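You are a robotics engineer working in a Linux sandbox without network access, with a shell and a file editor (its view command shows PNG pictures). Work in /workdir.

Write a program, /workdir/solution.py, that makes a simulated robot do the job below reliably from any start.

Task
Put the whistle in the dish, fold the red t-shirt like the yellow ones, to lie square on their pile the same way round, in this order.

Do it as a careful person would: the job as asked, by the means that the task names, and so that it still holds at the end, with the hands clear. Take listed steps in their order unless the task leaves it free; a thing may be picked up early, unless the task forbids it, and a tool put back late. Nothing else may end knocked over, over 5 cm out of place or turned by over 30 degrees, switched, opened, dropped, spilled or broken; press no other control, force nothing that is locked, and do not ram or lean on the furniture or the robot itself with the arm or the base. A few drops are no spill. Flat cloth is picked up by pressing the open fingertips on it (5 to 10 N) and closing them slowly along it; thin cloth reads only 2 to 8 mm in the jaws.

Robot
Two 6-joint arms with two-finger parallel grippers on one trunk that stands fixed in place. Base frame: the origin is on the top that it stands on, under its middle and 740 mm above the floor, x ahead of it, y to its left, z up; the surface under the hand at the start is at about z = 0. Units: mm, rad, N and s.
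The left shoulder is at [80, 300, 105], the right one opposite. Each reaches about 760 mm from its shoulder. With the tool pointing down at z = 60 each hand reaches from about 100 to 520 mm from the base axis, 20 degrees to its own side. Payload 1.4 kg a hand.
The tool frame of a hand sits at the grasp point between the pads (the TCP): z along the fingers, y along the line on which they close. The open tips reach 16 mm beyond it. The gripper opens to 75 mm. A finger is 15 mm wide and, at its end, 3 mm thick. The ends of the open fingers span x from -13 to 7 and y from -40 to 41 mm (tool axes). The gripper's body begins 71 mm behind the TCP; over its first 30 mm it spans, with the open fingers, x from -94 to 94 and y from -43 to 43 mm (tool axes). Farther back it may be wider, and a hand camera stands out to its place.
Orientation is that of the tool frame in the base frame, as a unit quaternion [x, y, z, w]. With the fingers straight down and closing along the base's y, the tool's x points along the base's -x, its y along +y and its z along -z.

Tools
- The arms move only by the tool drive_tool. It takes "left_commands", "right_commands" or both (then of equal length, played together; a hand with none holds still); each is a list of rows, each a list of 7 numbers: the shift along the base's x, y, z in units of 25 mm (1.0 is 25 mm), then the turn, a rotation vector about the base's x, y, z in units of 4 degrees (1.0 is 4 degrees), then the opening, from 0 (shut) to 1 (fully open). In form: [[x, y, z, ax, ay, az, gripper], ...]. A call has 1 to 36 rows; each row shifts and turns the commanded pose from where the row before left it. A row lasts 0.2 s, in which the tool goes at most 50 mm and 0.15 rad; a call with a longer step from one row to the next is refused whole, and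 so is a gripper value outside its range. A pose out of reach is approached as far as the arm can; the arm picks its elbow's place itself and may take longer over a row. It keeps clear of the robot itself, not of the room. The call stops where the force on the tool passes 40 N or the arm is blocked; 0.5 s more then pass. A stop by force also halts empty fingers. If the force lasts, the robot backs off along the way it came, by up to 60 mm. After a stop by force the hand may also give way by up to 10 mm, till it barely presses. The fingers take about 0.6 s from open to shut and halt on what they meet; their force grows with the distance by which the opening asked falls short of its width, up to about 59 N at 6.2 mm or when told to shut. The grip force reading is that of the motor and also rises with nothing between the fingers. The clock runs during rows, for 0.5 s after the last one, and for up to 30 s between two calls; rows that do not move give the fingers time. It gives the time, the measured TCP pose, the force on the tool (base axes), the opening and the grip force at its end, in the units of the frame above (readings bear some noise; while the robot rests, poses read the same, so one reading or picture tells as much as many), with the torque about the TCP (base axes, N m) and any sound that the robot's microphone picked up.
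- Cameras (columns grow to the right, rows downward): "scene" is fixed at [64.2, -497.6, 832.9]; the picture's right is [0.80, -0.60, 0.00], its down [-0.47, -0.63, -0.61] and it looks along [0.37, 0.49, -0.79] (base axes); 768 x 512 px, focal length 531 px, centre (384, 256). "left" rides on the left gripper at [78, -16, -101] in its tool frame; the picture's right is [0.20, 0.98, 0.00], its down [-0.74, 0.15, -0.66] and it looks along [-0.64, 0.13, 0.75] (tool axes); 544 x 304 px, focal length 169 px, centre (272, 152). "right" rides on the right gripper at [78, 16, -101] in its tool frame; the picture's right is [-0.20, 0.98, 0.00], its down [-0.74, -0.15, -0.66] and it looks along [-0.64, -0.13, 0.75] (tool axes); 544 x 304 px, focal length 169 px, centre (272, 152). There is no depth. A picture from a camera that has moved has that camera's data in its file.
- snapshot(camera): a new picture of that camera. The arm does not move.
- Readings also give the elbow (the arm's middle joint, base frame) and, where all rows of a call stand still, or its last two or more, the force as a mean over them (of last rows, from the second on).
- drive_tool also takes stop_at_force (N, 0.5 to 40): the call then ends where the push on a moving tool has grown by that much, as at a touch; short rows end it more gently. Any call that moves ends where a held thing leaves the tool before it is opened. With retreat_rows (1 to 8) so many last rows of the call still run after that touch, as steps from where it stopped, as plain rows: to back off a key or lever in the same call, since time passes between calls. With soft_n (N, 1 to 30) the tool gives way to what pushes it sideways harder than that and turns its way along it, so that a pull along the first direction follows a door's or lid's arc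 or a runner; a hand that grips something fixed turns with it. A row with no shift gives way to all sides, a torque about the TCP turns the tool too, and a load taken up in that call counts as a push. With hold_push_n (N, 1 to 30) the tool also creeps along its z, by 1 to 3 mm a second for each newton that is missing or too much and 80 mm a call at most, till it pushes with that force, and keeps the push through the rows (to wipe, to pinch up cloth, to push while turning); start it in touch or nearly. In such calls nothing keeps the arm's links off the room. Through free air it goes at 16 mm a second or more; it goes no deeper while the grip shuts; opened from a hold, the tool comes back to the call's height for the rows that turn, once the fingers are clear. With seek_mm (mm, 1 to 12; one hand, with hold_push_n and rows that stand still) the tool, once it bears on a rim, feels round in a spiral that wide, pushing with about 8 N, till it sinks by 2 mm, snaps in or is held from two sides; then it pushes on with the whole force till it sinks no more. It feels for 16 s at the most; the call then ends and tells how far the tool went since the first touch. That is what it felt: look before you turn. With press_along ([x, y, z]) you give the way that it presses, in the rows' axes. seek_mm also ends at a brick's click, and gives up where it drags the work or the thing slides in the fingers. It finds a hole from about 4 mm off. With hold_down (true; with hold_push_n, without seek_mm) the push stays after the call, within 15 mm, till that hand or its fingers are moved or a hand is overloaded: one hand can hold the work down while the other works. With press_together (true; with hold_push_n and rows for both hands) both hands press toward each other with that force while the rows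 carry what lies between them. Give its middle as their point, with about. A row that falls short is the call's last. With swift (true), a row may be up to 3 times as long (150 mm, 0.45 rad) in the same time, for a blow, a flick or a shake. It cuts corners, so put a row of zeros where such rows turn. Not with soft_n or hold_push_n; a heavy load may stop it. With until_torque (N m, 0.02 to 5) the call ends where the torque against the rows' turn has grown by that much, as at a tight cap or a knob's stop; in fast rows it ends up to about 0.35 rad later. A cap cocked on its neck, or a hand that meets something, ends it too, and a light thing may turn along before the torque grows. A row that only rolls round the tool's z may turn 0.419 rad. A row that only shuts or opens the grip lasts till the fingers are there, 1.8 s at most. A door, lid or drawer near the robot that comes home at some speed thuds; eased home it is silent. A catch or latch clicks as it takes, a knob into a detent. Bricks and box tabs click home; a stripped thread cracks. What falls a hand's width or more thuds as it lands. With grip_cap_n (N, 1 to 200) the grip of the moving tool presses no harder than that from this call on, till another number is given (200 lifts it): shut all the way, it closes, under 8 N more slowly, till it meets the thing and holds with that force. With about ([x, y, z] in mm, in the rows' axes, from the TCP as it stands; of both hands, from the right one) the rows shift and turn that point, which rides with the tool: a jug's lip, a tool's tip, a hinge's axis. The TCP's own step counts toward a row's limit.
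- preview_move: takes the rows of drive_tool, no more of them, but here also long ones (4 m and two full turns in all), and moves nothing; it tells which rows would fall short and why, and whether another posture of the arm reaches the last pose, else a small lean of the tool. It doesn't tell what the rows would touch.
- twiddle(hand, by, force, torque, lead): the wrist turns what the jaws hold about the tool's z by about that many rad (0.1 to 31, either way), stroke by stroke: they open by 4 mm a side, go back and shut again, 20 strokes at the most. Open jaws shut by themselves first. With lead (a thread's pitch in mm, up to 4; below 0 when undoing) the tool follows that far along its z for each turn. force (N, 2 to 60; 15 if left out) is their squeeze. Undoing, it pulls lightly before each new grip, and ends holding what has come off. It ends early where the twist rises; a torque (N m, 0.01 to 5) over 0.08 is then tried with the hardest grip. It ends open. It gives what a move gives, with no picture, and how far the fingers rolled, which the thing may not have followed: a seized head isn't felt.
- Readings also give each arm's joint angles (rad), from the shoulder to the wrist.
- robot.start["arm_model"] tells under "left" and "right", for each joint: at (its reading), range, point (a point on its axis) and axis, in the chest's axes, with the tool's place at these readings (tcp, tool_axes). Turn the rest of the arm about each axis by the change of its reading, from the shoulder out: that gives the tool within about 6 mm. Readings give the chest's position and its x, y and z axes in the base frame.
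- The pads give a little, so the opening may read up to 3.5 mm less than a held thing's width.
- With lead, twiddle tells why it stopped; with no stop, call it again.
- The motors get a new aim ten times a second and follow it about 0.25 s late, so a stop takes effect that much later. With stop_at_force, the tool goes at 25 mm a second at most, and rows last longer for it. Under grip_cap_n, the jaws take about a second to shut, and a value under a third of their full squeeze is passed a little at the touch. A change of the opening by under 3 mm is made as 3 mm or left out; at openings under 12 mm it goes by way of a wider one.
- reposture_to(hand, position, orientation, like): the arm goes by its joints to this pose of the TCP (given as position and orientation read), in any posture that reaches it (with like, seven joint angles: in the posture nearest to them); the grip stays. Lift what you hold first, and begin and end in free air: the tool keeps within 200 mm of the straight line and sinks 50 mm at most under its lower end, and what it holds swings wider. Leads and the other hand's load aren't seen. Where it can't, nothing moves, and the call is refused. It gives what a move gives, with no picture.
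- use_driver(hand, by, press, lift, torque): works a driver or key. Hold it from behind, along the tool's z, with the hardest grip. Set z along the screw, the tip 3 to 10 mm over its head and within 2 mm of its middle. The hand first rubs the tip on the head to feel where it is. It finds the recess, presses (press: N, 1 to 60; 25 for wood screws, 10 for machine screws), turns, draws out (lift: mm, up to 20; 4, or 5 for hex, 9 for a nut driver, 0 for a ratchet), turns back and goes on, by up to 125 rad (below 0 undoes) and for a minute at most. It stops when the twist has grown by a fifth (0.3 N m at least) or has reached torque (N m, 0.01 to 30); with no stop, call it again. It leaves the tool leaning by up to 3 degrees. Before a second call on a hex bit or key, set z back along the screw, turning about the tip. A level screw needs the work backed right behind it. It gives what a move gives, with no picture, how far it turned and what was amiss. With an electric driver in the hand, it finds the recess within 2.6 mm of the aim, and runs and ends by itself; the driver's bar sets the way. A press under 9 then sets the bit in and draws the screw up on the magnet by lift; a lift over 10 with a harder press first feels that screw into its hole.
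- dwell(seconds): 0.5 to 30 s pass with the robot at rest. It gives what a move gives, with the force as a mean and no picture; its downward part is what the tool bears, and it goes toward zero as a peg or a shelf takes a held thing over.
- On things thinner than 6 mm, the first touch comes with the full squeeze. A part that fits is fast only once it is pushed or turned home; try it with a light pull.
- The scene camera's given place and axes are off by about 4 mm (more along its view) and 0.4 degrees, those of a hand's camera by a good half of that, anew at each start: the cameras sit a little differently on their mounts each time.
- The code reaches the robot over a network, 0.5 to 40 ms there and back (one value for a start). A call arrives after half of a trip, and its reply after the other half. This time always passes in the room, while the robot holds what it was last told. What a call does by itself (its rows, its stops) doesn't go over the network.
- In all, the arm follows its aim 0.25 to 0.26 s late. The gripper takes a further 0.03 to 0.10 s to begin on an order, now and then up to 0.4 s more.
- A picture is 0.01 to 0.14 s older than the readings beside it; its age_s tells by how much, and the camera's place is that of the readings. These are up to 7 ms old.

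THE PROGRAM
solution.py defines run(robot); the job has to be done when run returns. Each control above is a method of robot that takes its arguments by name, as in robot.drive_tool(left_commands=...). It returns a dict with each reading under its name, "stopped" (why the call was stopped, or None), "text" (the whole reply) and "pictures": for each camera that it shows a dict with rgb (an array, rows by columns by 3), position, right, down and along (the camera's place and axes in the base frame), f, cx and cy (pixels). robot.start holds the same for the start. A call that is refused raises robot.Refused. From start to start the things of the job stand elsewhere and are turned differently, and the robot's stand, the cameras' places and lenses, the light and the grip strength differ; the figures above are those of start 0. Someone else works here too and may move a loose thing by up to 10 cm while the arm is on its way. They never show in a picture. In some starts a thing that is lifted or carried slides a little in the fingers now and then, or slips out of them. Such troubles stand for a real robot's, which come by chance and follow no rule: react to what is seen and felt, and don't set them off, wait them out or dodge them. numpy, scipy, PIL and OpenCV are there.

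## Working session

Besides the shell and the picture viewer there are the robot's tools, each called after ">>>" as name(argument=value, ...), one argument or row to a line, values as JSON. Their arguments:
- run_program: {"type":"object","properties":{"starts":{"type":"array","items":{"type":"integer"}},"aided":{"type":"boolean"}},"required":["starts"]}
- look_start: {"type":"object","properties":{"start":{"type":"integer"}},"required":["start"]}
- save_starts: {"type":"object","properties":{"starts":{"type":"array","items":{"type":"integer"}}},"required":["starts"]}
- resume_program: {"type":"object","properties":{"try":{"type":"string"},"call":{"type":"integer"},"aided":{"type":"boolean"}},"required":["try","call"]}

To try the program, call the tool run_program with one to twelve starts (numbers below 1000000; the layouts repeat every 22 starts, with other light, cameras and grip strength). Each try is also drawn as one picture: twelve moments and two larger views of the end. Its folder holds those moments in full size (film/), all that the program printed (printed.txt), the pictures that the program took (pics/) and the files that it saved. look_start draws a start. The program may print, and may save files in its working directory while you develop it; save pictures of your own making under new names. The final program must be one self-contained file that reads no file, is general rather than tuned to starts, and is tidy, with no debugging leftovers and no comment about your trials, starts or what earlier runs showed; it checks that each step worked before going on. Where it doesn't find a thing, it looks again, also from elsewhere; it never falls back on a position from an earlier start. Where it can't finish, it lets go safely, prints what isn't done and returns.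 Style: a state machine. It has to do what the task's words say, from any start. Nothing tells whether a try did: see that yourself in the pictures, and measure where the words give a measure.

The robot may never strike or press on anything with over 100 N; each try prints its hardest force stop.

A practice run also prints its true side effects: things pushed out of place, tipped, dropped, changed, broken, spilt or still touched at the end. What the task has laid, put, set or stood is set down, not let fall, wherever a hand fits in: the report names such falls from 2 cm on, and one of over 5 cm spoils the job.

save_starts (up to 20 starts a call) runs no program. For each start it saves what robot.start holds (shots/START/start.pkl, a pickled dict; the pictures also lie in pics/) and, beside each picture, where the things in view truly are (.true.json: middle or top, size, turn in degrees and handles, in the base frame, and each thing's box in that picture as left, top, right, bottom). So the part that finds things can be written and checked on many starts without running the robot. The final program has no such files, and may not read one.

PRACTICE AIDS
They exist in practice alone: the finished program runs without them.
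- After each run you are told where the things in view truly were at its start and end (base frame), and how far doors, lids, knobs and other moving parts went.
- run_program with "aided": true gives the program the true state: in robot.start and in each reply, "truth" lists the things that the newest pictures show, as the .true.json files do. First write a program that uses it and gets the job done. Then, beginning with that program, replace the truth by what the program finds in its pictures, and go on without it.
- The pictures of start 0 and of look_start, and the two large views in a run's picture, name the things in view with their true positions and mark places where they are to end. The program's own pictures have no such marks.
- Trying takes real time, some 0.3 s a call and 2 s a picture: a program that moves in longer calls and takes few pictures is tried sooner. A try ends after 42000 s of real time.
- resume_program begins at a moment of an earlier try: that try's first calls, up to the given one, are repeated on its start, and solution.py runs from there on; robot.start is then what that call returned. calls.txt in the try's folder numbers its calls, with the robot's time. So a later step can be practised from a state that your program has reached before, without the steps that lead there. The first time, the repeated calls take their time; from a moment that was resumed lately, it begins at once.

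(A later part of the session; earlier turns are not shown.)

View /workdir/dev/m0.png

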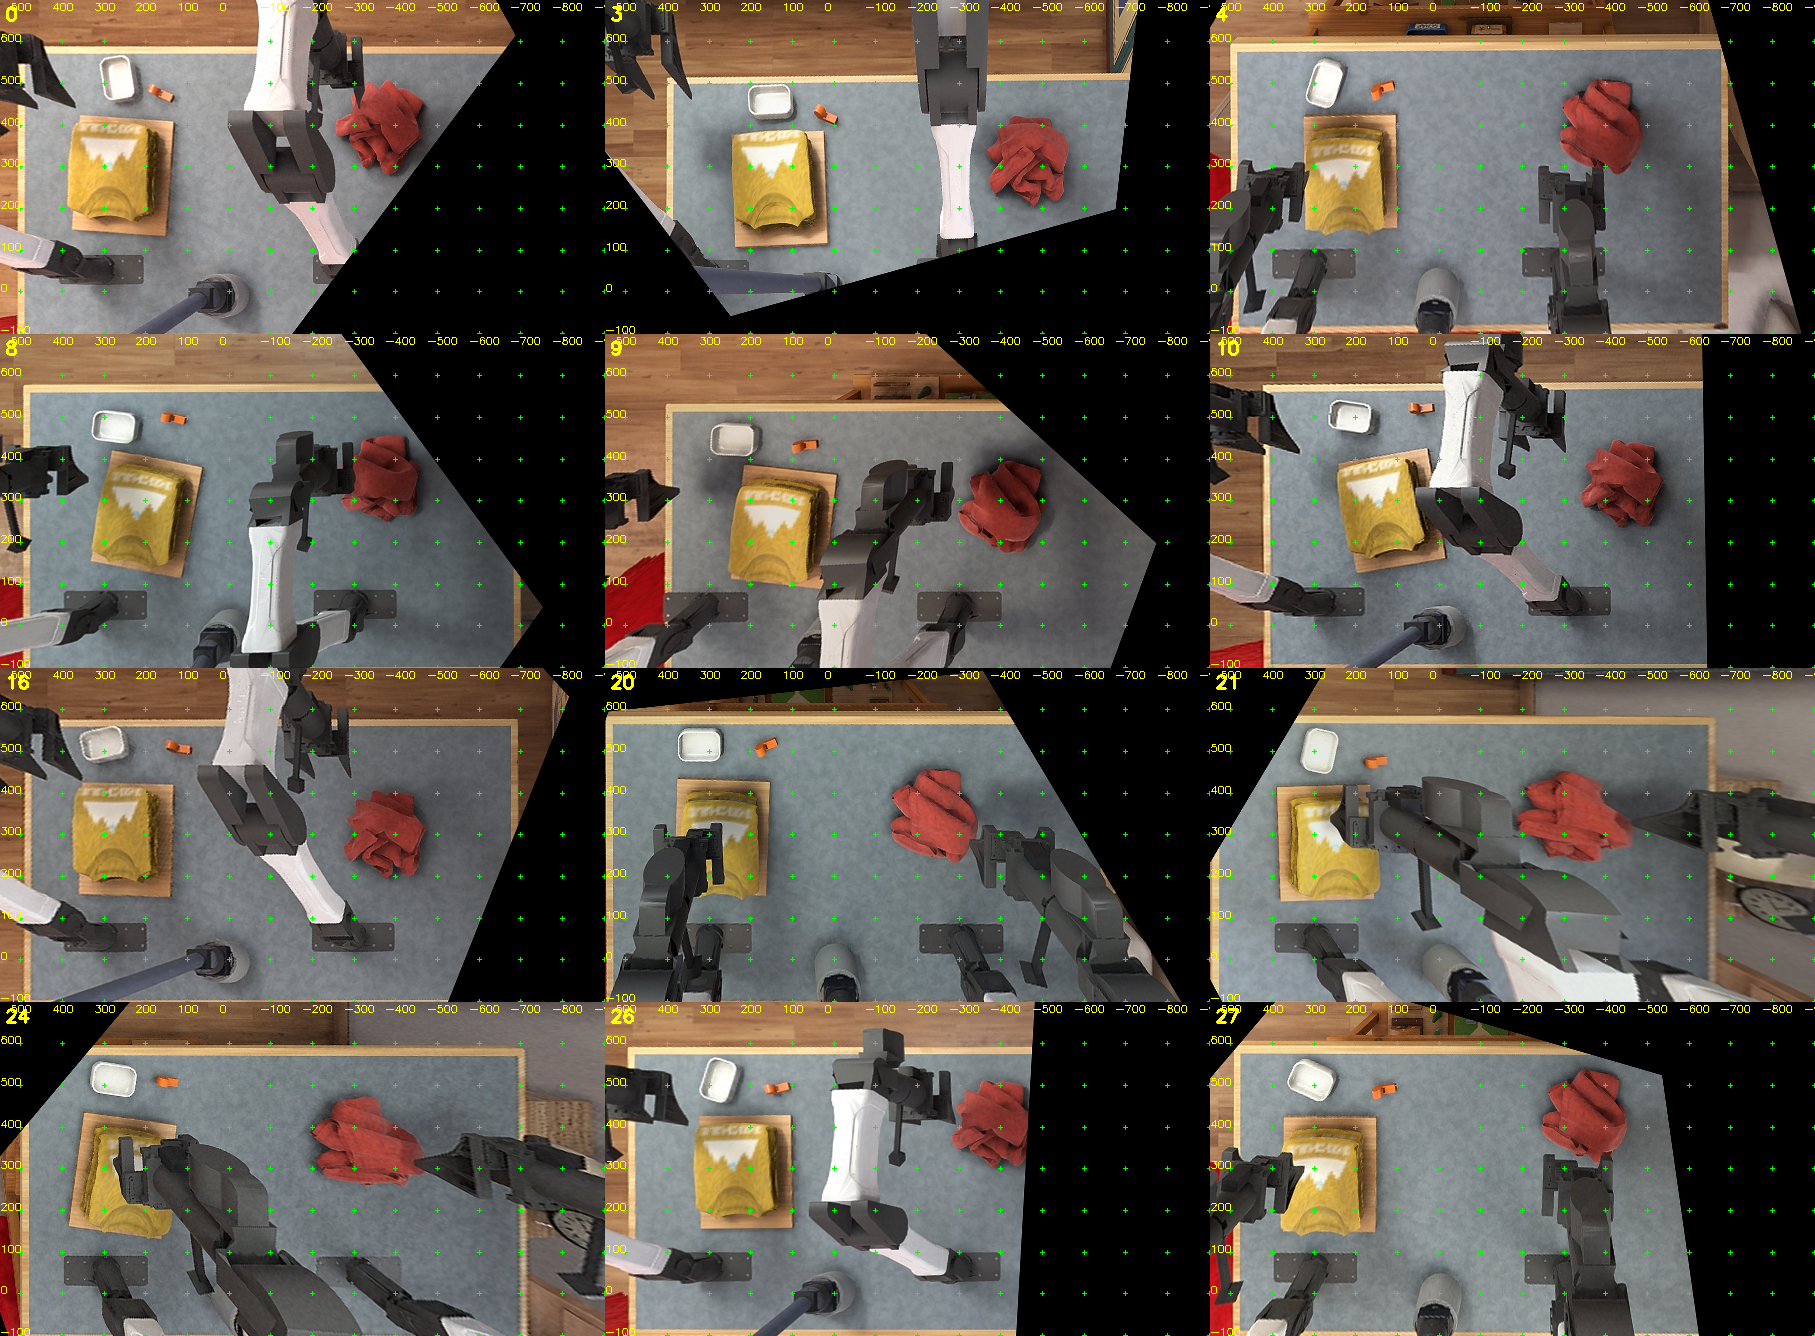

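```bash
cd /workdir; cat > solution.py <<'E'
import time, numpy as np
from scipy.spatial.transform import Rotation as Rot

def show(r, tag):
    print(tag, 'wall', round(time.time()%100000,1), 't', r.get('time'), 'stopped', r['stopped'], 'pics', list(r.get('pictures',{}).keys()))
    for h in ('left','right'):
        if h+'_position' in r:
            print('  ', h, r[h+'_position'], r[h+'_orientation'], r[h+'_force'], r[h+'_gripper_width'], r[h+'_grip_force'], r[h+'_joint angles'])

def rows(d, rv, g, n):
    return [[*(np.array(d)/25/n), *(np.array(rv)/4/n), g]]*n

def run(robot):
    import os
    print(os.getcwd(), os.listdir('.'), [a for a in dir(robot) if not a.startswith('_')])
    s = robot.start
    show(s,'start')
    T = {t['name']:t for t in s['truth']}
    c = np.array(T['red t-shirt']['centre'])
    r = robot.drive_tool(right_commands=rows([0,0,0],[0,0,0],1,1)); show(r,'zero'); print(r['text']); print(r.keys())
    r = robot.drive_tool(right_commands=rows([0,0,0],[0,0,0],1,1)); show(r,'zero')
    p = np.array(r['right_position'])
    r = robot.drive_tool(right_commands=rows([c[0]-p[0]+20,c[1]-p[1],0],[0,0,0],1,3)); show(r,'over')
    r = robot.drive_tool(right_commands=rows([0,0,-65],[0,0,0],1,4)); show(r,'down')
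    r = robot.drive_tool(right_commands=rows([0,0,0],[0,0,0],0,1)); show(r,'shut')
    r = robot.drive_tool(right_commands=rows([0,0,100],[0,0,0],0,4)); show(r,'up')
    r = robot.drive_tool(right_commands=rows([0,150,450],[0,-90,0],0,14)); show(r,'up')
    r = robot.snapshot(camera='scene'); show(r,'snap'); print(r['text']); print(r.get('truth'))
    r = robot.dwell(seconds=2); show(r,'dwell')
    r = robot.snapshot(camera='scene'); show(r,'snap'); print(r.get('truth'))
E
```

```text
(no output)
```

>>> run_program(
  starts=[4],
  aided=true,
)

```text
start 4: the program ran to its end; ended at 17 s after 10 calls; force stops 0; side effects: ski tee is still touched; picture: runs/004_start4/film.png
truly, at the start (base frame, mm): whistle middle [488.0, 130.0, 11.0], turned 105.0 degrees; dish top [506.0, 265.0, 4.0], turned -18.0 degrees; red t-shirt middle [401.0, -391.0, 28.0], its own corners (two of the hem, then the upper outer ends) [[405.0, -331.0, 36.0], [426.0, -384.0, 1.0], [391.0, -445.0, 1.0], [363.0, -290.0, 15.0]], the middle of its top edge [341.0, -391.0, 2.0], 20% lying open; dish middle [506.0, 265.0, 9.0], turned -18.0 degrees; folded yellow t-shirt middle [289.0, 207.0, 39.0], turned 91.0 degrees; folded yellow t-shirt middle [285.0, 209.0, 18.0], turned 90.0 degrees; laundry board middle [288.0, 208.0, 4.0], turned 91.0 degrees
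truly, at the end (base frame, mm): whistle middle [488.0, 130.0, 11.0], turned 105.0 degrees; dish top [506.0, 265.0, 4.0], turned -18.0 degrees; red t-shirt middle [449.0, -279.0, 338.0], its own corners (two of the hem, then the upper outer ends) [[435.0, -238.0, 446.0], [461.0, -212.0, 332.0], [517.0, -328.0, 182.0], [380.0, -288.0, 212.0]], the middle of its top edge [418.0, -268.0, 192.0], 11% lying open; dish middle [506.0, 265.0, 9.0], turned -18.0 degrees; folded yellow t-shirt middle [289.0, 207.0, 39.0], turned 91.0 degrees; folded yellow t-shirt middle [285.0, 209.0, 18.0], turned 90.0 degrees; laundry board middle [288.0, 208.0, 4.0], turned 91.0 degrees
 22.0]}, {'name': 'dish', 'top': [506.0, 265.0, 4.0], 'size': [88.0, 58.0], 'yaw': -18.0}, {'name': 'red t-shirt', 'centre': [454.0, -274.0, 338.0], 'corners': [[380.0, -310.0, 224.0], [540.0, -324.0, 191.0], [526.0, -242.0, 349.0], [429.0, -208.0, 193.0]], 'top_z': 528.0, 'own_corners': [[435.0, -237.0, 446.0], [461.0, -208.0, 334.0], [527.0, -323.0, 183.0], [388.0, -280.0, 210.0]], 'lies_open': 0.1, 'neck': [429.0, -257.0, 191.0]}, {'name': 'dish', 'centre': [506.0, 265.0, 9.0], 'size': [100.0, 70.0, 18.0], 'yaw': -18.0, 'tilt': 0, 'foot_top_z': [0.0, 18.0]}, {'name': 'folded yellow t-shirt', 'centre': [289.0, 207.0, 39.0], 'size': [189.0, 229.0, 21.0], 'yaw': 91.0, 'tilt': 0, 'foot_top_z': [29.0, 50.0]}, {'name': 'folded yellow t-shirt', 'centre': [285.0, 209.0, 18.0], 'size': [189.0, 229.0, 21.0], 'yaw': 90.0, 'tilt': 0, 'foot_top_z': [6.0, 30.0]}, {'name': 'laundry board', 'centre': [288.0, 208.0, 4.0], 'size': [220.0, 270.0, 8.0], 'yaw': 91.0, 'tilt': 0, 'foot_top_z': [0.0, 8.0]}]
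dwell wall 13502.3 t 16.5 stopped None pics []
   left [397.2, 295.3, 112.4] [-0.002, 1.0, -0.003, -0.008] [0.4, 0.3, 0.5] 75.0 0.1 [0.009, 0.443, 0.0, 1.335, 1.381, 1.564, 0.012]
   right [418.7, -268.6, 487.1] [-0.005, 0.812, 0.005, 0.584] [-0.8, -0.5, -1.6] 7.2 14.1 [0.136, 0.216, 0.0, 0.304, 1.375, 1.688, 0.04]
snap wall 13503.3 t None stopped None pics ['scene']
[{'name': 'whistle', 'centre': [488.0, 130.0, 11.0], 'size': [51.0, 18.0, 22.0], 'yaw': 105.0, 'tilt': 0, 'foot_top_z': [0.0, 22.0]}, {'name': 'dish', 'top': [506.0, 265.0, 4.0], 'size': [88.0, 58.0], 'yaw': -18.0}, {'name': 'red t-shirt', 'centre': [449.0, -279.0, 338.0], 'corners': [[365.0, -307.0, 218.0], [490.0, -349.0, 190.0], [522.0, -247.0, 346.0], [455.0, -202.0, 335.0]], 'top_z': 528.0, 'own_corners': [[435.0, -238.0, 446.0], [461.0, -212.0, 332.0], [517.0, -329.0, 182.0], [380.0, -288.0, 212.0]], 'lies_open': 0.11, 'neck': [417.0, -268.0, 192.0]}, {'name': 'dish', 'centre': [506.0, 265.0, 9.0], 'size': [100.0, 70.0, 18.0], 'yaw': -18.0, 'tilt': 0, 'foot_top_z': [0.0, 18.0]}, {'name': 'folded yellow t-shirt', 'centre': [289.0, 207.0, 39.0], 'size': [189.0, 229.0, 21.0], 'yaw': 91.0, 'tilt': 0, 'foot_top_z': [29.0, 50.0]}, {'name': 'folded yellow t-shirt', 'centre': [285.0, 209.0, 18.0], 'size': [189.0, 229.0, 21.0], 'yaw': 90.0, 'tilt': 0, 'foot_top_z': [6.0, 30.0]}, {'name': 'laundry board', 'centre': [288.0, 208.0, 4.0], 'size': [220.0, 270.0, 8.0], 'yaw': 91.0, 'tilt': 0, 'foot_top_z': [0.0, 8.0]}]
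```

```bash
cd /workdir/runs/004_start4; ls -R; cut -c1-400 printed.txt; cat calls.txt | cut -c1-200
```

```text
.:
calls.txt
film
film.png
pics
printed.txt
solution.py

./film:
00_0s.png
01_0s.png
02_10s.png
03_10s.png
04_10s.png
05_14s.png
06_14s.png
07_17s.png
08_17s.png
09_17s.png
10_17s.png
11_17s.png

./pics:
000_left.json
000_left.png
000_right.json
000_right.png
000_scene.json
000_scene.png
009_scene.json
009_scene.png
011_scene.json
011_scene.png
/workdir/runs/004_start4 ['.link', 'solution.py', 'printed.txt', 'pics'] ['Refused', 'start']
start wall 13291.3 t 0.0 stopped None pics ['scene', 'right', 'left']
   left [397.2, 295.4, 112.4] [-0.003, 1.0, -0.003, -0.008] [-0.3, 0.2, -0.6] 75.0 0.1 [0.009, 0.443, 0.0, 1.335, 1.381, 1.564, 0.012]
   right [396.0, -295.2, 118.9] [0.003, 1.0, 0.004, -0.018] [-0.1, -0.2, 0.3] 75.0 0.2 [0.009, 0.461, 0.0, 1.288, 1.429, 1.562, 0.014]
zero wall 13292.3 t 1.3 stopped None pics []
   left [397.2, 295.4, 112.4] [-0.003, 1.0, -0.003, -0.008] [-0.2, -0.7, -0.3] 75.0 0.2 [0.009, 0.443, 0.0, 1.335, 1.381, 1.564, 0.012]
   right [396.0, -295.2, 118.9] [0.003, 1.0, 0.004, -0.018] [-0.9, 0.3, -0.1] 75.0 0.0 [0.009, 0.461, 0.0, 1.288, 1.429, 1.562, 0.014]
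time: 1.3
left_position: [397.2, 295.4, 112.4]
left_orientation: [-0.003, 1.0, -0.003, -0.008]
left_force: [-0.2, -0.7, -0.3]
left_mean force: [-0.06, 0.12, 0.17]
left_ft_torque: [-0.03, -0.01, 0.0]
left_gripper_width: 75.0
left_grip_force: 0.2
left_joint angles: [0.009, 0.443, 0.0, 1.335, 1.381, 1.564, 0.012]
left_elbow: [193.1, 299.1, 343.9]
right_position: [396.0, -295.2, 118.9]
right_orientation: [0.003, 1.0, 0.004, -0.018]
right_force: [-0.9, 0.3, -0.1]
right_mean force: [-0.11, 0.0, 0.07]
right_ft_torque: [0.02, 0.02, 0.01]
right_gripper_width: 75.0
right_grip_force: 0.0
right_joint angles: [0.009, 0.461, 0.0, 1.288, 1.429, 1.562, 0.014]
right_elbow: [197.3, -299.0, 342.0]
right joints allow a turn about the tool's z of: [2.094, -2.094]
chest position: [-0.1, -0.1, 105.1]
chest axes: [[1.0, 0.0, 0.0], [0.0, 1.0, 0.0], [0.0, 0.0, 1.0]]
dict_keys(['stopped', 'text', 'time', 'left_position', 'left_orientation', 'left_force', 'left_mean force', 'left_ft_torque', 'left_gripper_width', 'left_grip_force', 'left_joint angles', 'left_elbow', 'right_position', 'right_orientation', 'right_force', 'right_mean force', 'right_ft_torque', 'right_gripper_width', 'right_grip_force', 'right_joint angles', 'right_elbow', "right joints allow a tur
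zero wall 13292.9 t 2.0 stopped None pics []
   left [397.2, 295.4, 112.4] [-0.003, 1.0, -0.003, -0.008] [0.9, 0.8, -0.6] 75.0 0.1 [0.009, 0.443, 0.0, 1.335, 1.381, 1.564, 0.012]
   right [396.0, -295.2, 118.9] [0.003, 1.0, 0.004, -0.018] [0.4, -0.3, -0.1] 75.0 0.0 [0.009, 0.461, 0.0, 1.288, 1.429, 1.562, 0.014]
over wall 13293.9 t 3.1 stopped None pics []
   left [397.2, 295.3, 112.4] [-0.002, 1.0, -0.003, -0.008] [-0.2, 1.2, -0.3] 75.0 0.0 [0.009, 0.443, 0.0, 1.335, 1.381, 1.564, 0.012]
   right [419.6, -388.2, 121.3] [0.006, 1.0, 0.004, -0.015] [-3.4, 1.2, -1.5] 75.0 0.1 [-0.218, 0.613, 0.0, 1.044, 1.517, 1.569, -0.206]
down wall 13303.6 t 4.4 stopped None pics []
   left [397.2, 295.3, 112.4] [-0.002, 1.0, -0.003, -0.008] [-0.2, 0.2, -0.8] 75.0 0.1 [0.009, 0.443, 0.0, 1.335, 1.381, 1.564, 0.012]
   right [423.0, -389.6, 59.7] [0.006, 1.0, 0.004, -0.009] [0.0, 0.0, 1.2] 75.0 0.0 [-0.218, 0.607, 0.0, 1.295, 1.26, 1.569, -0.208]
shut wall 13401.5 t 9.9 stopped None pics []
   left [397.2, 295.3, 112.4] [-0.002, 1.0, -0.003, -0.008] [0.1, -0.8, -0.1] 75.0 0.1 [0.009, 0.443, 0.0, 1.335, 1.381, 1.564, 0.012]
   right [422.8, -389.8, 58.9] [0.004, 1.0, 0.004, -0.01] [-0.1, -0.6, 0.7] 7.4 15.2 [-0.218, 0.607, 0.0, 1.299, 1.257, 1.569, -0.209]
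up wall 13420.3 t 11.1 stopped None pics []
   left [397.2, 295.3, 112.4] [-0.002, 1.0, -0.003, -0.008] [-0.3, -0.2, -0.5] 75.0 0.1 [0.009, 0.443, 0.0, 1.335, 1.381, 1.564, 0.012]
   right [419.8, -390.4, 123.1] [0.004, 1.0, 0.005, -0.016] [-3.2, 0.3, -1.6] 7.3 14.9 [-0.222, 0.618, 0.0, 1.028, 1.529, 1.569, -0.213]
up wall 13466.4 t 14.0 stopped None pics []
   left [397.2, 295.3, 112.4] [-0.002, 1.0, -0.003, -0.008] [1.0, -1.0, -0.1] 75.0 0.1 [0.009, 0.443, 0.0, 1.335, 1.381, 1.564, 0.012]
   right [418.7, -268.6, 487.1] [-0.005, 0.812, 0.004, 0.584] [-0.8, -0.2, -1.4] 7.2 13.8 [0.136, 0.216, 0.0, 0.304, 1.374, 1.688, 0.04]
snap wall 13467.5 t None stopped None pics ['scene']
taken
[{'name': 'whistle', 'centre': [488.0, 130.0, 11.0], 'size': [51.0, 18.0, 22.0], 'yaw': 105.0, 'tilt': 0, 'foot_top_z': [0.0, 22.0]}, {'name': 'dish', 'top': [506.0, 265.0, 4.0], 'size': [88.0, 58.0], 'yaw': -18.0}, {'name': 'red t-shirt', 'centre': [454.0, -274.0, 338.0], 'corners': [[380.0, -310.0, 224.0], [540.0, -324.0, 191.0], [526.0, -242.0, 349.0], [429.0, -208.0, 193.0]], 'top_z': 528.0, '
dwell wall 13502.3 t 16.5 stopped None pics []
   left [397.2, 295.3, 112.4] [-0.002, 1.0, -0.003, -0.008] [0.4, 0.3, 0.5] 75.0 0.1 [0.009, 0.443, 0.0, 1.335, 1.381, 1.564, 0.012]
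   right [418.7, -268.6, 487.1] [-0.005, 0.812, 0.005, 0.584] [-0.8, -0.5, -1.6] 7.2 14.1 [0.136, 0.216, 0.0, 0.304, 1.375, 1.688, 0.04]
snap wall 13503.3 t None stopped None pics ['scene']
[{'name': 'whistle', 'centre': [488.0, 130.0, 11.0], 'size': [51.0, 18.0, 22.0], 'yaw': 105.0, 'tilt': 0, 'foot_top_z': [0.0, 22.0]}, {'name': 'dish', 'top': [506.0, 265.0, 4.0], 'size': [88.0, 58.0], 'yaw': -18.0}, {'name': 'red t-shirt', 'centre': [449.0, -279.0, 338.0], 'corners': [[365.0, -307.0, 218.0], [490.0, -349.0, 190.0], [522.0, -247.0, 346.0], [455.0, -202.0, 335.0]], 'top_z': 528.0, '
1 1.3 s drive_tool
2 2.0 s drive_tool
3 3.1 s drive_tool
4 4.4 s drive_tool
5 9.9 s drive_tool
6 11.1 s drive_tool
7 14.0 s drive_tool
8 14.0 s snapshot
9 16.5 s dwell
10 16.5 s snapshot
```

View /workdir/runs/004_start4/film.png

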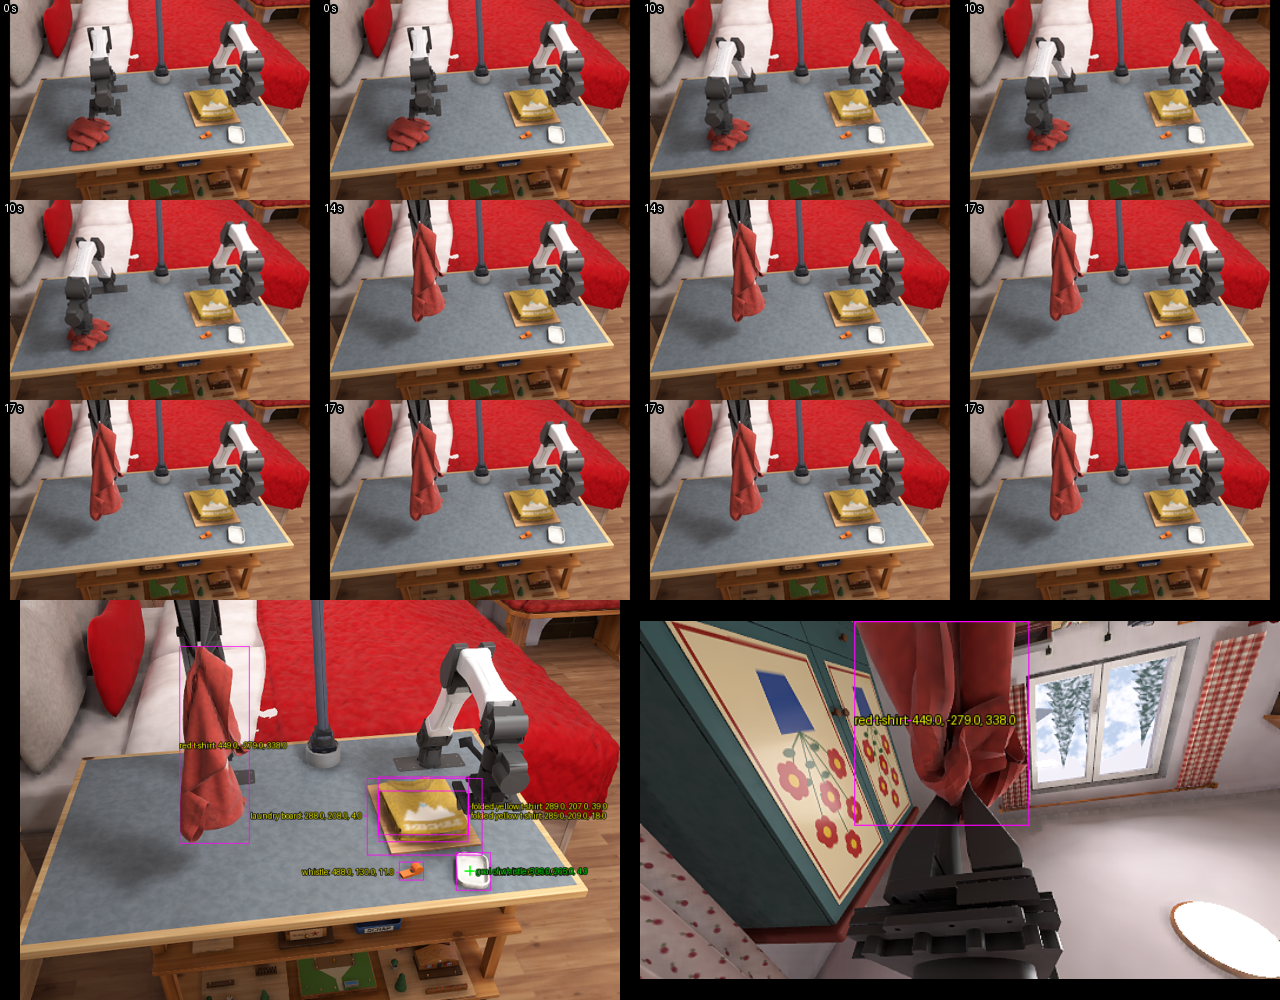

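```bash
which gcc g++ cc clang tcc rustc go as ld make; python3 - <<'E'
import importlib
for m in ['numba','torch','mujoco','sklearn','skimage','matplotlib','jax','cffi','Cython','llvmlite','shapely']:
    try: importlib.import_module(m); print(m,'yes')
    except Exception as e: print(m,'no')
E
lscpu | head -20; ls $(python3 -c "import site;print(site.getsitepackages()[0])")
cd /workdir; python3 - <<'E'
import pickle, numpy as np
for i in [0,1,2,3]:
    d=pickle.load(open(f'shots/{i}/start.pkl','rb'))
    m=d['arm_model']
    print(m['left']['point'],m['left']['tcp'])
    for c in ['left','right']:
        p=d['pictures'][c]
        from scipy.spatial.transform import Rotation as R
        Rt=R.from_quat(d[c+'_orientation']).as_matrix()
        print(c,(Rt.T@(p['position']-d[c+'_position'])).round(1),(Rt.T@p['along']).round(3),(Rt.T@p['right']).round(3),p['f'],p['rgb'].shape)
E
```

```text
numba no
torch no
mujoco yes
sklearn no
skimage no
matplotlib no
jax no
cffi no
Cython no
llvmlite no
shapely no
OpenGL
PIL
__pycache__
absl
absl_py-2.2.2.dist-info
etils
etils-1.12.0.dist-info
fsspec
fsspec-2024.12.0.dist-info
glfw
glfw-2.10.0.dist-info
importlib_resources
importlib_resources-6.4.4.dist-info
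mujoco
mujoco-3.10.0.dist-info
mujoco.libs
numpy
numpy-2.3.5.dist-info
numpy.libs
pillow-12.3.0.dist-info
pillow.libs
pyopengl-3.1.10.dist-info
scipy
scipy-1.16.1.dist-info
scipy.libs
typing_extensions-4.15.0.dist-info
typing_extensions.py
zipp
zipp-3.21.0.dist-info
[[60.0, 300.0, -40.9], [80.0, 299.8, 0.0], [80.0, 299.8, 0.0], [193.2, 298.7, 238.5], [444.9, 296.3, 254.5], [483.8, 295.9, 180.1], [443.9, 296.1, 145.2]] [398.8, 295.3, 14.6]
left [  78.1  -15.9 -100.2] [-0.643  0.132  0.755] [0.202 0.979 0.002] 169.1 (304, 544, 3)
right [  77.7   14.9 -100.4] [-0.643 -0.136  0.753] [-0.204  0.979  0.003] 169.1 (304, 544, 3)
[[60.0, 300.0, -40.9], [80.0, 299.8, 0.0], [80.0, 299.8, 0.0], [192.6, 298.6, 238.8], [444.9, 296.1, 239.6], [483.0, 295.7, 164.9], [442.9, 295.8, 130.3]] [396.5, 294.6, 0.1]
left [  78.2  -15.8 -100.5] [-0.643  0.133  0.754] [0.203 0.979 0.   ] 169.1 (304, 544, 3)
right [  77.8   14.6 -100.6] [-0.643 -0.132  0.754] [-0.203  0.979 -0.002] 169.1 (304, 544, 3)
[[60.0, 300.0, -40.9], [80.0, 299.8, 0.0], [80.0, 299.8, 0.0], [193.0, 298.6, 238.6], [445.1, 295.9, 246.6], [483.0, 295.6, 171.8], [442.8, 295.7, 137.4]] [396.1, 294.7, 7.3]
left [  78.1  -16.1 -100.1] [-0.642  0.133  0.755] [0.203 0.979 0.   ] 169.1 (304, 544, 3)
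right [  77.7   14.8 -100.5] [-0.642 -0.134  0.755] [-0.203  0.979  0.002] 169.1 (304, 544, 3)
[[60.0, 300.0, -40.9], [80.0, 299.8, 0.0], [80.0, 299.8, 0.0], [192.8, 298.6, 238.7], [444.5, 296.0, 253.9], [481.8, 295.6, 178.7], [441.3, 295.7, 144.6]] [393.3, 294.5, 15.0]
left [  78.3  -15.8 -100. ] [-0.643  0.133  0.754] [0.203 0.979 0.001] 169.1 (304, 544, 3)
right [  77.4   14.8 -100.5] [-0.643 -0.132  0.754] [-0.203  0.979 -0.001] 169.1 (304, 544, 3)which: no gcc in (/usr/local/sbin:/usr/local/bin:/usr/sbin:/usr/bin:/sbin:/bin)
which: no g++ in (/usr/local/sbin:/usr/local/bin:/usr/sbin:/usr/bin:/sbin:/bin)
which: no cc in (/usr/local/sbin:/usr/local/bin:/usr/sbin:/usr/bin:/sbin:/bin)
which: no clang in (/usr/local/sbin:/usr/local/bin:/usr/sbin:/usr/bin:/sbin:/bin)
which: no tcc in (/usr/local/sbin:/usr/local/bin:/usr/sbin:/usr/bin:/sbin:/bin)
which: no rustc in (/usr/local/sbin:/usr/local/bin:/usr/sbin:/usr/bin:/sbin:/bin)
which: no go in (/usr/local/sbin:/usr/local/bin:/usr/sbin:/usr/bin:/sbin:/bin)
which: no as in (/usr/local/sbin:/usr/local/bin:/usr/sbin:/usr/bin:/sbin:/bin)
which: no ld in (/usr/local/sbin:/usr/local/bin:/usr/sbin:/usr/bin:/sbin:/bin)
which: no make in (/usr/local/sbin:/usr/local/bin:/usr/sbin:/usr/bin:/sbin:/bin)
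bash: lscpu: command not found
```

```bash
cd /workdir; mkdir -p src; cat > src/base.py <<'E'
import numpy as np
import cv2
from scipy import ndimage, optimize
from scipy.spatial.transform import Rotation

HANDS = ("left", "right")
UP = np.array([0.0, 0.0, 1.0])
OPEN_MM = 75.0


def vec(*values):
    return np.array(values, float)


def unit(v):
    return np.asarray(v, float) / max(np.linalg.norm(v), 1e-9)


def heading(angle):
    return vec(np.cos(angle), np.sin(angle), 0.0)


def wrap(angle, period=2 * np.pi):
    return (angle + period / 2) % period - period / 2


def other(hand):
    return "left" if hand == "right" else "right"


def turn(rotvec):
    return Rotation.from_rotvec(rotvec).as_matrix()


def turn_between(r0, r1):
    return Rotation.from_matrix(r1 @ r0.T).as_rotvec()


def tool_frame(azimuth, lean=0.0, roll=0.0):
    """Fingers down, leaning toward the azimuth, closing across it; then rolled."""
    return Rotation.from_euler("ZYZ", [azimuth, np.pi - lean, roll]).as_matrix()


class Kinematics:
    """One arm: yaw, three parallel pitch joints, wrist swing and tool roll."""

    UPPER, FORE, WRIST, BEND = 264.0, 252.2, 74.0, 0.2402
    SHOULDER = (20.0, 105.0)
    TOOL = vec(44.0, 0.0, 166.3)

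    def __init__(self, hand, model):
        self.sign = -1.0 if hand == "left" else 1.0
        self.base = vec(*model["point"][0][:2], 0.0)
        limits = np.delete(np.array(model["range"]), 2, axis=0)
        limits[0] = np.sort(self.sign * limits[0])
        limits[2, 0] = self.BEND + 0.12
        limits[4] -= np.pi / 2
        self.low, self.high = limits.T

    def from_readings(self, angles):
        q = np.delete(np.array(angles, float), 2)
        q[4] -= np.pi / 2
        q[[0, 4, 5]] *= self.sign
        return q

    def links(self, q):
        """Shoulder, elbow, wrist, swing joint and TCP, and the tool's axes."""
        out = heading(q[0])
        points = [self.base + self.SHOULDER[0] * out + self.SHOULDER[1] * UP]
        pitches = (q[1], q[1] + q[2] - self.BEND, q[1] + q[2] + q[3])
        for length, pitch in zip((self.UPPER, self.FORE, self.WRIST), pitches):
            points.append(points[-1] + length * (np.sin(pitch) * out + np.cos(pitch) * UP))
        axes = turn(q[0] * UP) @ Rotation.from_euler("YXZ", [pitches[2], q[4], q[5]]).as_matrix()
        points.append(points[-1] + axes @ self.TOOL)
        return np.array(points), axes

    def forward(self, q):
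        points, axes = self.links(q)
        return points[-1], axes

    def inverse(self, position, axes):
        """Joint angles for a pose, and their least margin to the limits (< 0: out of reach)."""
        swing = position - axes @ self.TOOL - self.base
        yaw = np.arctan2(swing[1], swing[0])
        out, side = heading(yaw), heading(yaw + np.pi / 2)
        pitch = np.arctan2(out @ axes[:, 2], axes[2, 2]) % (2 * np.pi)
        if pitch > 1.75 * np.pi:
            pitch -= 2 * np.pi
        r = np.hypot(swing[0], swing[1]) - self.SHOULDER[0] - self.WRIST * np.sin(pitch)
        z = swing[2] - self.SHOULDER[1] - self.WRIST * np.cos(pitch)
        cosine = (r * r + z * z - self.UPPER ** 2 - self.FORE ** 2) / (2 * self.UPPER * self.FORE)
        elbow = np.arccos(np.clip(cosine, -1, 1))
        lift = np.arctan2(r, z) - np.arctan2(self.FORE * np.sin(elbow), self.UPPER + self.FORE * np.cos(elbow))
        q = vec(yaw, lift, elbow + self.BEND, pitch - lift - elbow - self.BEND,
                -np.arcsin(np.clip(side @ axes[:, 2], -1, 1)), np.arctan2(side @ axes[:, 0], side @ axes[:, 1]))
        margin = min(np.min(q - self.low), np.min(self.high - q)) - max(cosine - 1, 0)
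        return q, margin

    def azimuth(self, position):
        return np.arctan2(position[1] - self.base[1], position[0] - self.base[0])
E
cat > dev/explib.py <<'E'

import time as _time
class Bot:
    def __init__(self, robot):
        self.robot=robot
        self.r=dict(robot.start)
        model=robot.start.get('arm_model') or ARM_MODEL
        self.kin={h:Kinematics(h,model[h]) for h in HANDS}
        self.cmd={h:self.pose(h) for h in HANDS}
        self.grip={h:(1.0 if self.r[h+'_gripper_width']>70 else (0.0 if self.r[h+'_grip_force']>3 else self.r[h+'_gripper_width']/75)) for h in HANDS}
        self.truth=robot.start.get('truth')
        self.w0=_time.time()
    def pose(self,h):
        return np.array(self.r[h+'_position'],float), Rotation.from_quat(self.r[h+'_orientation']).as_matrix()
    def log(self,tag,hands=HANDS):
        r=self.r
        print(f"[{tag}] wall {_time.time()-self.w0:.0f} t {r['time']} stop {r['stopped']}", *[f"| {h} {r[h+'_position']} cmd {self.cmd[h][0].round()} F {r[h+'_force']} w {r[h+'_gripper_width']} gf {r[h+'_grip_force']}" for h in hands], flush=True)
    def play(self, tracks, tag='', **opt):
        n=max(len(t) for t in tracks.values())
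        tracks={h:t+[t[-1]]*(n-len(t)) for h,t in tracks.items()}
        for k in range(0,n,36):
            args={}
            for h,t in tracks.items():
                rows=[]
                p,R=self.cmd[h]
                for p1,R1,g in t[k:k+36]:
                    rows.append([*map(float,(p1-p)/25),*map(float,np.degrees(turn_between(R,R1))/4),float(g)])
                    p,R=p1,R1
                self.cmd[h]=(p,R); self.grip[h]=g
                args[h+'_commands']=rows
            self.r=self.robot.drive_tool(**args,**opt)
            if self.r.get('truth'): self.truth=self.r['truth']
            self.log(tag,list(tracks))
            if self.r['stopped'] or opt.get('hold_push_n'):
                for h in tracks: self.cmd[h]=self.pose(h)
            if self.r['stopped']: return False
        return True
    def tracks(self, goals, joint=False, step=48., ang=0.14, start=None, n=None):
        """goals: hand -> (p,R,g)"""
        start=start or self.cmd
        def make(h,n):
            p0,R0=start[h][:2]; p1,R1,g=goals[h]
            if g is None: g=self.grip[h]
            k=self.kin[h]; out=[]
            if joint:
                q0,_=k.inverse(p0,R0); q1,m=k.inverse(p1,R1)
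                if m<0: print('WARN unreachable',h,p1,m,q1.round(2))
            rv=turn_between(R0,R1)
            for s in np.arange(1,n+1)/n:
                p,R=k.forward(q0+(q1-q0)*s) if joint else (p0+(p1-p0)*s,turn(rv*s)@R0)
                if not joint and k.inverse(p,R)[1]<0: print('WARN unreachable',h,p.round(),k.inverse(p,R)[0].round(2))
                out.append((p,R,g))
            return out
        n=n or 1
        while True:
            T={h:make(h,n) for h in goals}
            worst=0
            for h,t in T.items():
                prev=start[h]
                for x in t:
                    worst=max(worst,np.linalg.norm(x[0]-prev[0])/step,np.linalg.norm(turn_between(prev[1],x[1]))/ang); prev=x
            if worst<=1: return T
            n=max(n+1,int(n*worst))
    def go(self, legs, tag='', **opt):
        """legs: list of (goals, kwargs)"""
        start=dict(self.cmd); all_={}
        hands={h for g,_ in legs for h in g}
        grips=dict(self.grip)
        for goals,kw in legs:
            goals={h:(goals[h] if h in goals else (start[h][0],start[h][1],None)) for h in hands}
            goals={h:(np.array(x[0],float),x[1],grips[h] if x[2] is None else x[2]) for h,x in goals.items()}
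            T=self.tracks(goals,start=start,**kw)
            for h,t in T.items():
                all_.setdefault(h,[]).extend(t); start[h]=t[-1]; grips[h]=t[-1][2]
        return self.play(all_,tag,**opt)
    def setgrip(self, grips, tag='grip', n=1, **opt):
        return self.play({h:[(*self.cmd[h],g)]*n for h,g in grips.items()},tag,**opt)
    def snap(self,*cams):
        out=[]
        for c in cams:
            r=self.robot.snapshot(camera=c)
            if r.get('truth'): self.truth=r['truth']
            out.append(r['pictures'][c])
        s=self.shirt()
        if s: print('   shirt',{k:s[k] for k in ('centre','own_corners','neck','lies_open','top_z') if k in s},flush=True)
        return out
    def shirt(self):
        for t in self.truth or []:
            if t['name']=='red t-shirt': return t
    def best(self,h,p,azs=None,leans=None,rolls=(0,),want=0.06):
        k=self.kin[h]
        for lean in (np.radians(np.arange(0,131,5)) if leans is None else leans):
            for az in ([k.azimuth(p)] if azs is None else azs):
                for roll in rolls:
                    R=tool_frame(az,lean,roll)
                    if k.inverse(np.array(p,float),R)[1]>want: return R
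        print('WARN no pose',h,p); return tool_frame(k.azimuth(p),np.pi/2)
E
python3 - <<'E'
import pickle,sys,numpy as np
sys.path.insert(0,'/workdir/src')
from base import *
d=pickle.load(open('/workdir/shots/0/start.pkl','rb'))
open('/workdir/dev/armmodel.py','w').write('ARM_MODEL='+repr({h:{k:d['arm_model'][h][k] for k in ('point','range')} for h in HANDS})+'\n')
for h in HANDS:
    k=Kinematics(h,d['arm_model'][h]); q=k.from_readings(d[h+'_joint angles']); p,R=k.forward(q)
    print(p.round(1),d[h+'_position'],Rotation.from_matrix(R).as_quat().round(3),d[h+'_orientation'],k.inverse(p,R),q)
print(k.forward(k.from_readings([0.136, 0.216, 0.0, 0.304, 1.375, 1.688, 0.04])))
# lean ranges for radial reach
print('rows z, cols r: feasible lean range')
rs=[100,150,200,250,300,350,400,450,500,550,600,650,700,750]
print('    ',*[f'{r:8d}' for r in rs])
for z in [15,60,120,200,300,400,500,600,650,700,750]:
    row=[]
    for r in rs:
        ok=[l for l in range(-60,171,2) if k.inverse(k.base+vec(r,0,z),tool_frame(0,np.radians(l)))[1]>0.03]
        row.append(f'{min(ok):3d}..{max(ok):3d}' if ok else '        ')
    print(f'{z:4d}',*row)
E
```

```text
[398.8 295.6 119.7] [398.8, 295.2, 119.6] [-0.002  1.    -0.002 -0.004] [-0.001, 1.0, -0.003, -0.004] (array([-0.009     ,  0.443     ,  1.304     ,  1.403     ,  0.00479633,
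       -0.012     ]), np.float64(0.13289000000000017)) [-0.009       0.443       1.304       1.403       0.00479633 -0.012     ]
[ 397.2 -294.8  118. ] [397.2, -294.6, 118.1] [ 0.003  1.     0.003 -0.016] [0.002, 1.0, 0.004, -0.016] (array([ 0.01      ,  0.459     ,  1.292     ,  1.422     , -0.00679633,
        0.016     ]), np.float64(0.11389000000000071)) [ 0.01        0.459       1.292       1.422      -0.00679633  0.016     ]
(array([ 418.20354822, -268.84559917,  487.33234466]), array([[-3.16353104e-01, -1.21897617e-02,  9.48563189e-01],
       [-3.20613303e-03,  9.99925467e-01,  1.17805362e-02],
       [-9.48636091e-01,  6.85589435e-04, -3.16368608e-01]]))
rows z, cols r: feasible lean range
          100      150      200      250      300      350      400      450      500      550      600      650      700      750
  15 -60.. 38 -56.. 48 -46.. 52 -36.. 56 -28.. 64 -20.. 78 -10.. 80  -2.. 84   8.. 88  20.. 92  32.. 98  44..106  56..130  74..114
  60 -54.. 42 -42.. 54 -34.. 66 -26.. 66 -20.. 72 -12.. 84  -6.. 86   2.. 90  12.. 92  24.. 96  34..102  46..108  58..120  76..118
 120 -12.. 50 -16.. 60 -16.. 72 -12.. 80  -8.. 84  -2.. 96   4.. 96  10.. 98  20..100  30..104  40..108  52..114  64..124  80..124
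 200  26.. 50  14.. 74  10.. 84   8..100  10..102  12..108  16..108  22..108  30..110  40..112  50..116  60..122  72..144  88..128
 300  50.. 50  40.. 74  34..106  32..124  30..128  32..124  34..122  40..122  48..122  56..124  64..128  74..134  86..146 108..122
 400           60..156  56..152  52..146  52..140  52..138  56..136  60..136  66..136  74..138  82..142  92..160 106..140         
 500 160..170 136..166  74..160  72..156  74..152  76..150  78..150  82..150  88..150  94..154 102..166 116..148                  
 600 160..170 136..170  98..170  96..168  98..166  98..164 102..164 104..166 110..170 120..168                                    
 650 160..170 136..170 110..170 108..170 108..170 110..170 114..170 118..170 126..170                                             
 700 160..170 136..170 122..170 120..170 122..170 124..170 128..170 134..170                                                      
 750 160..170 136..170 134..170 134..170 136..170 138..170 148..170                                                               
```

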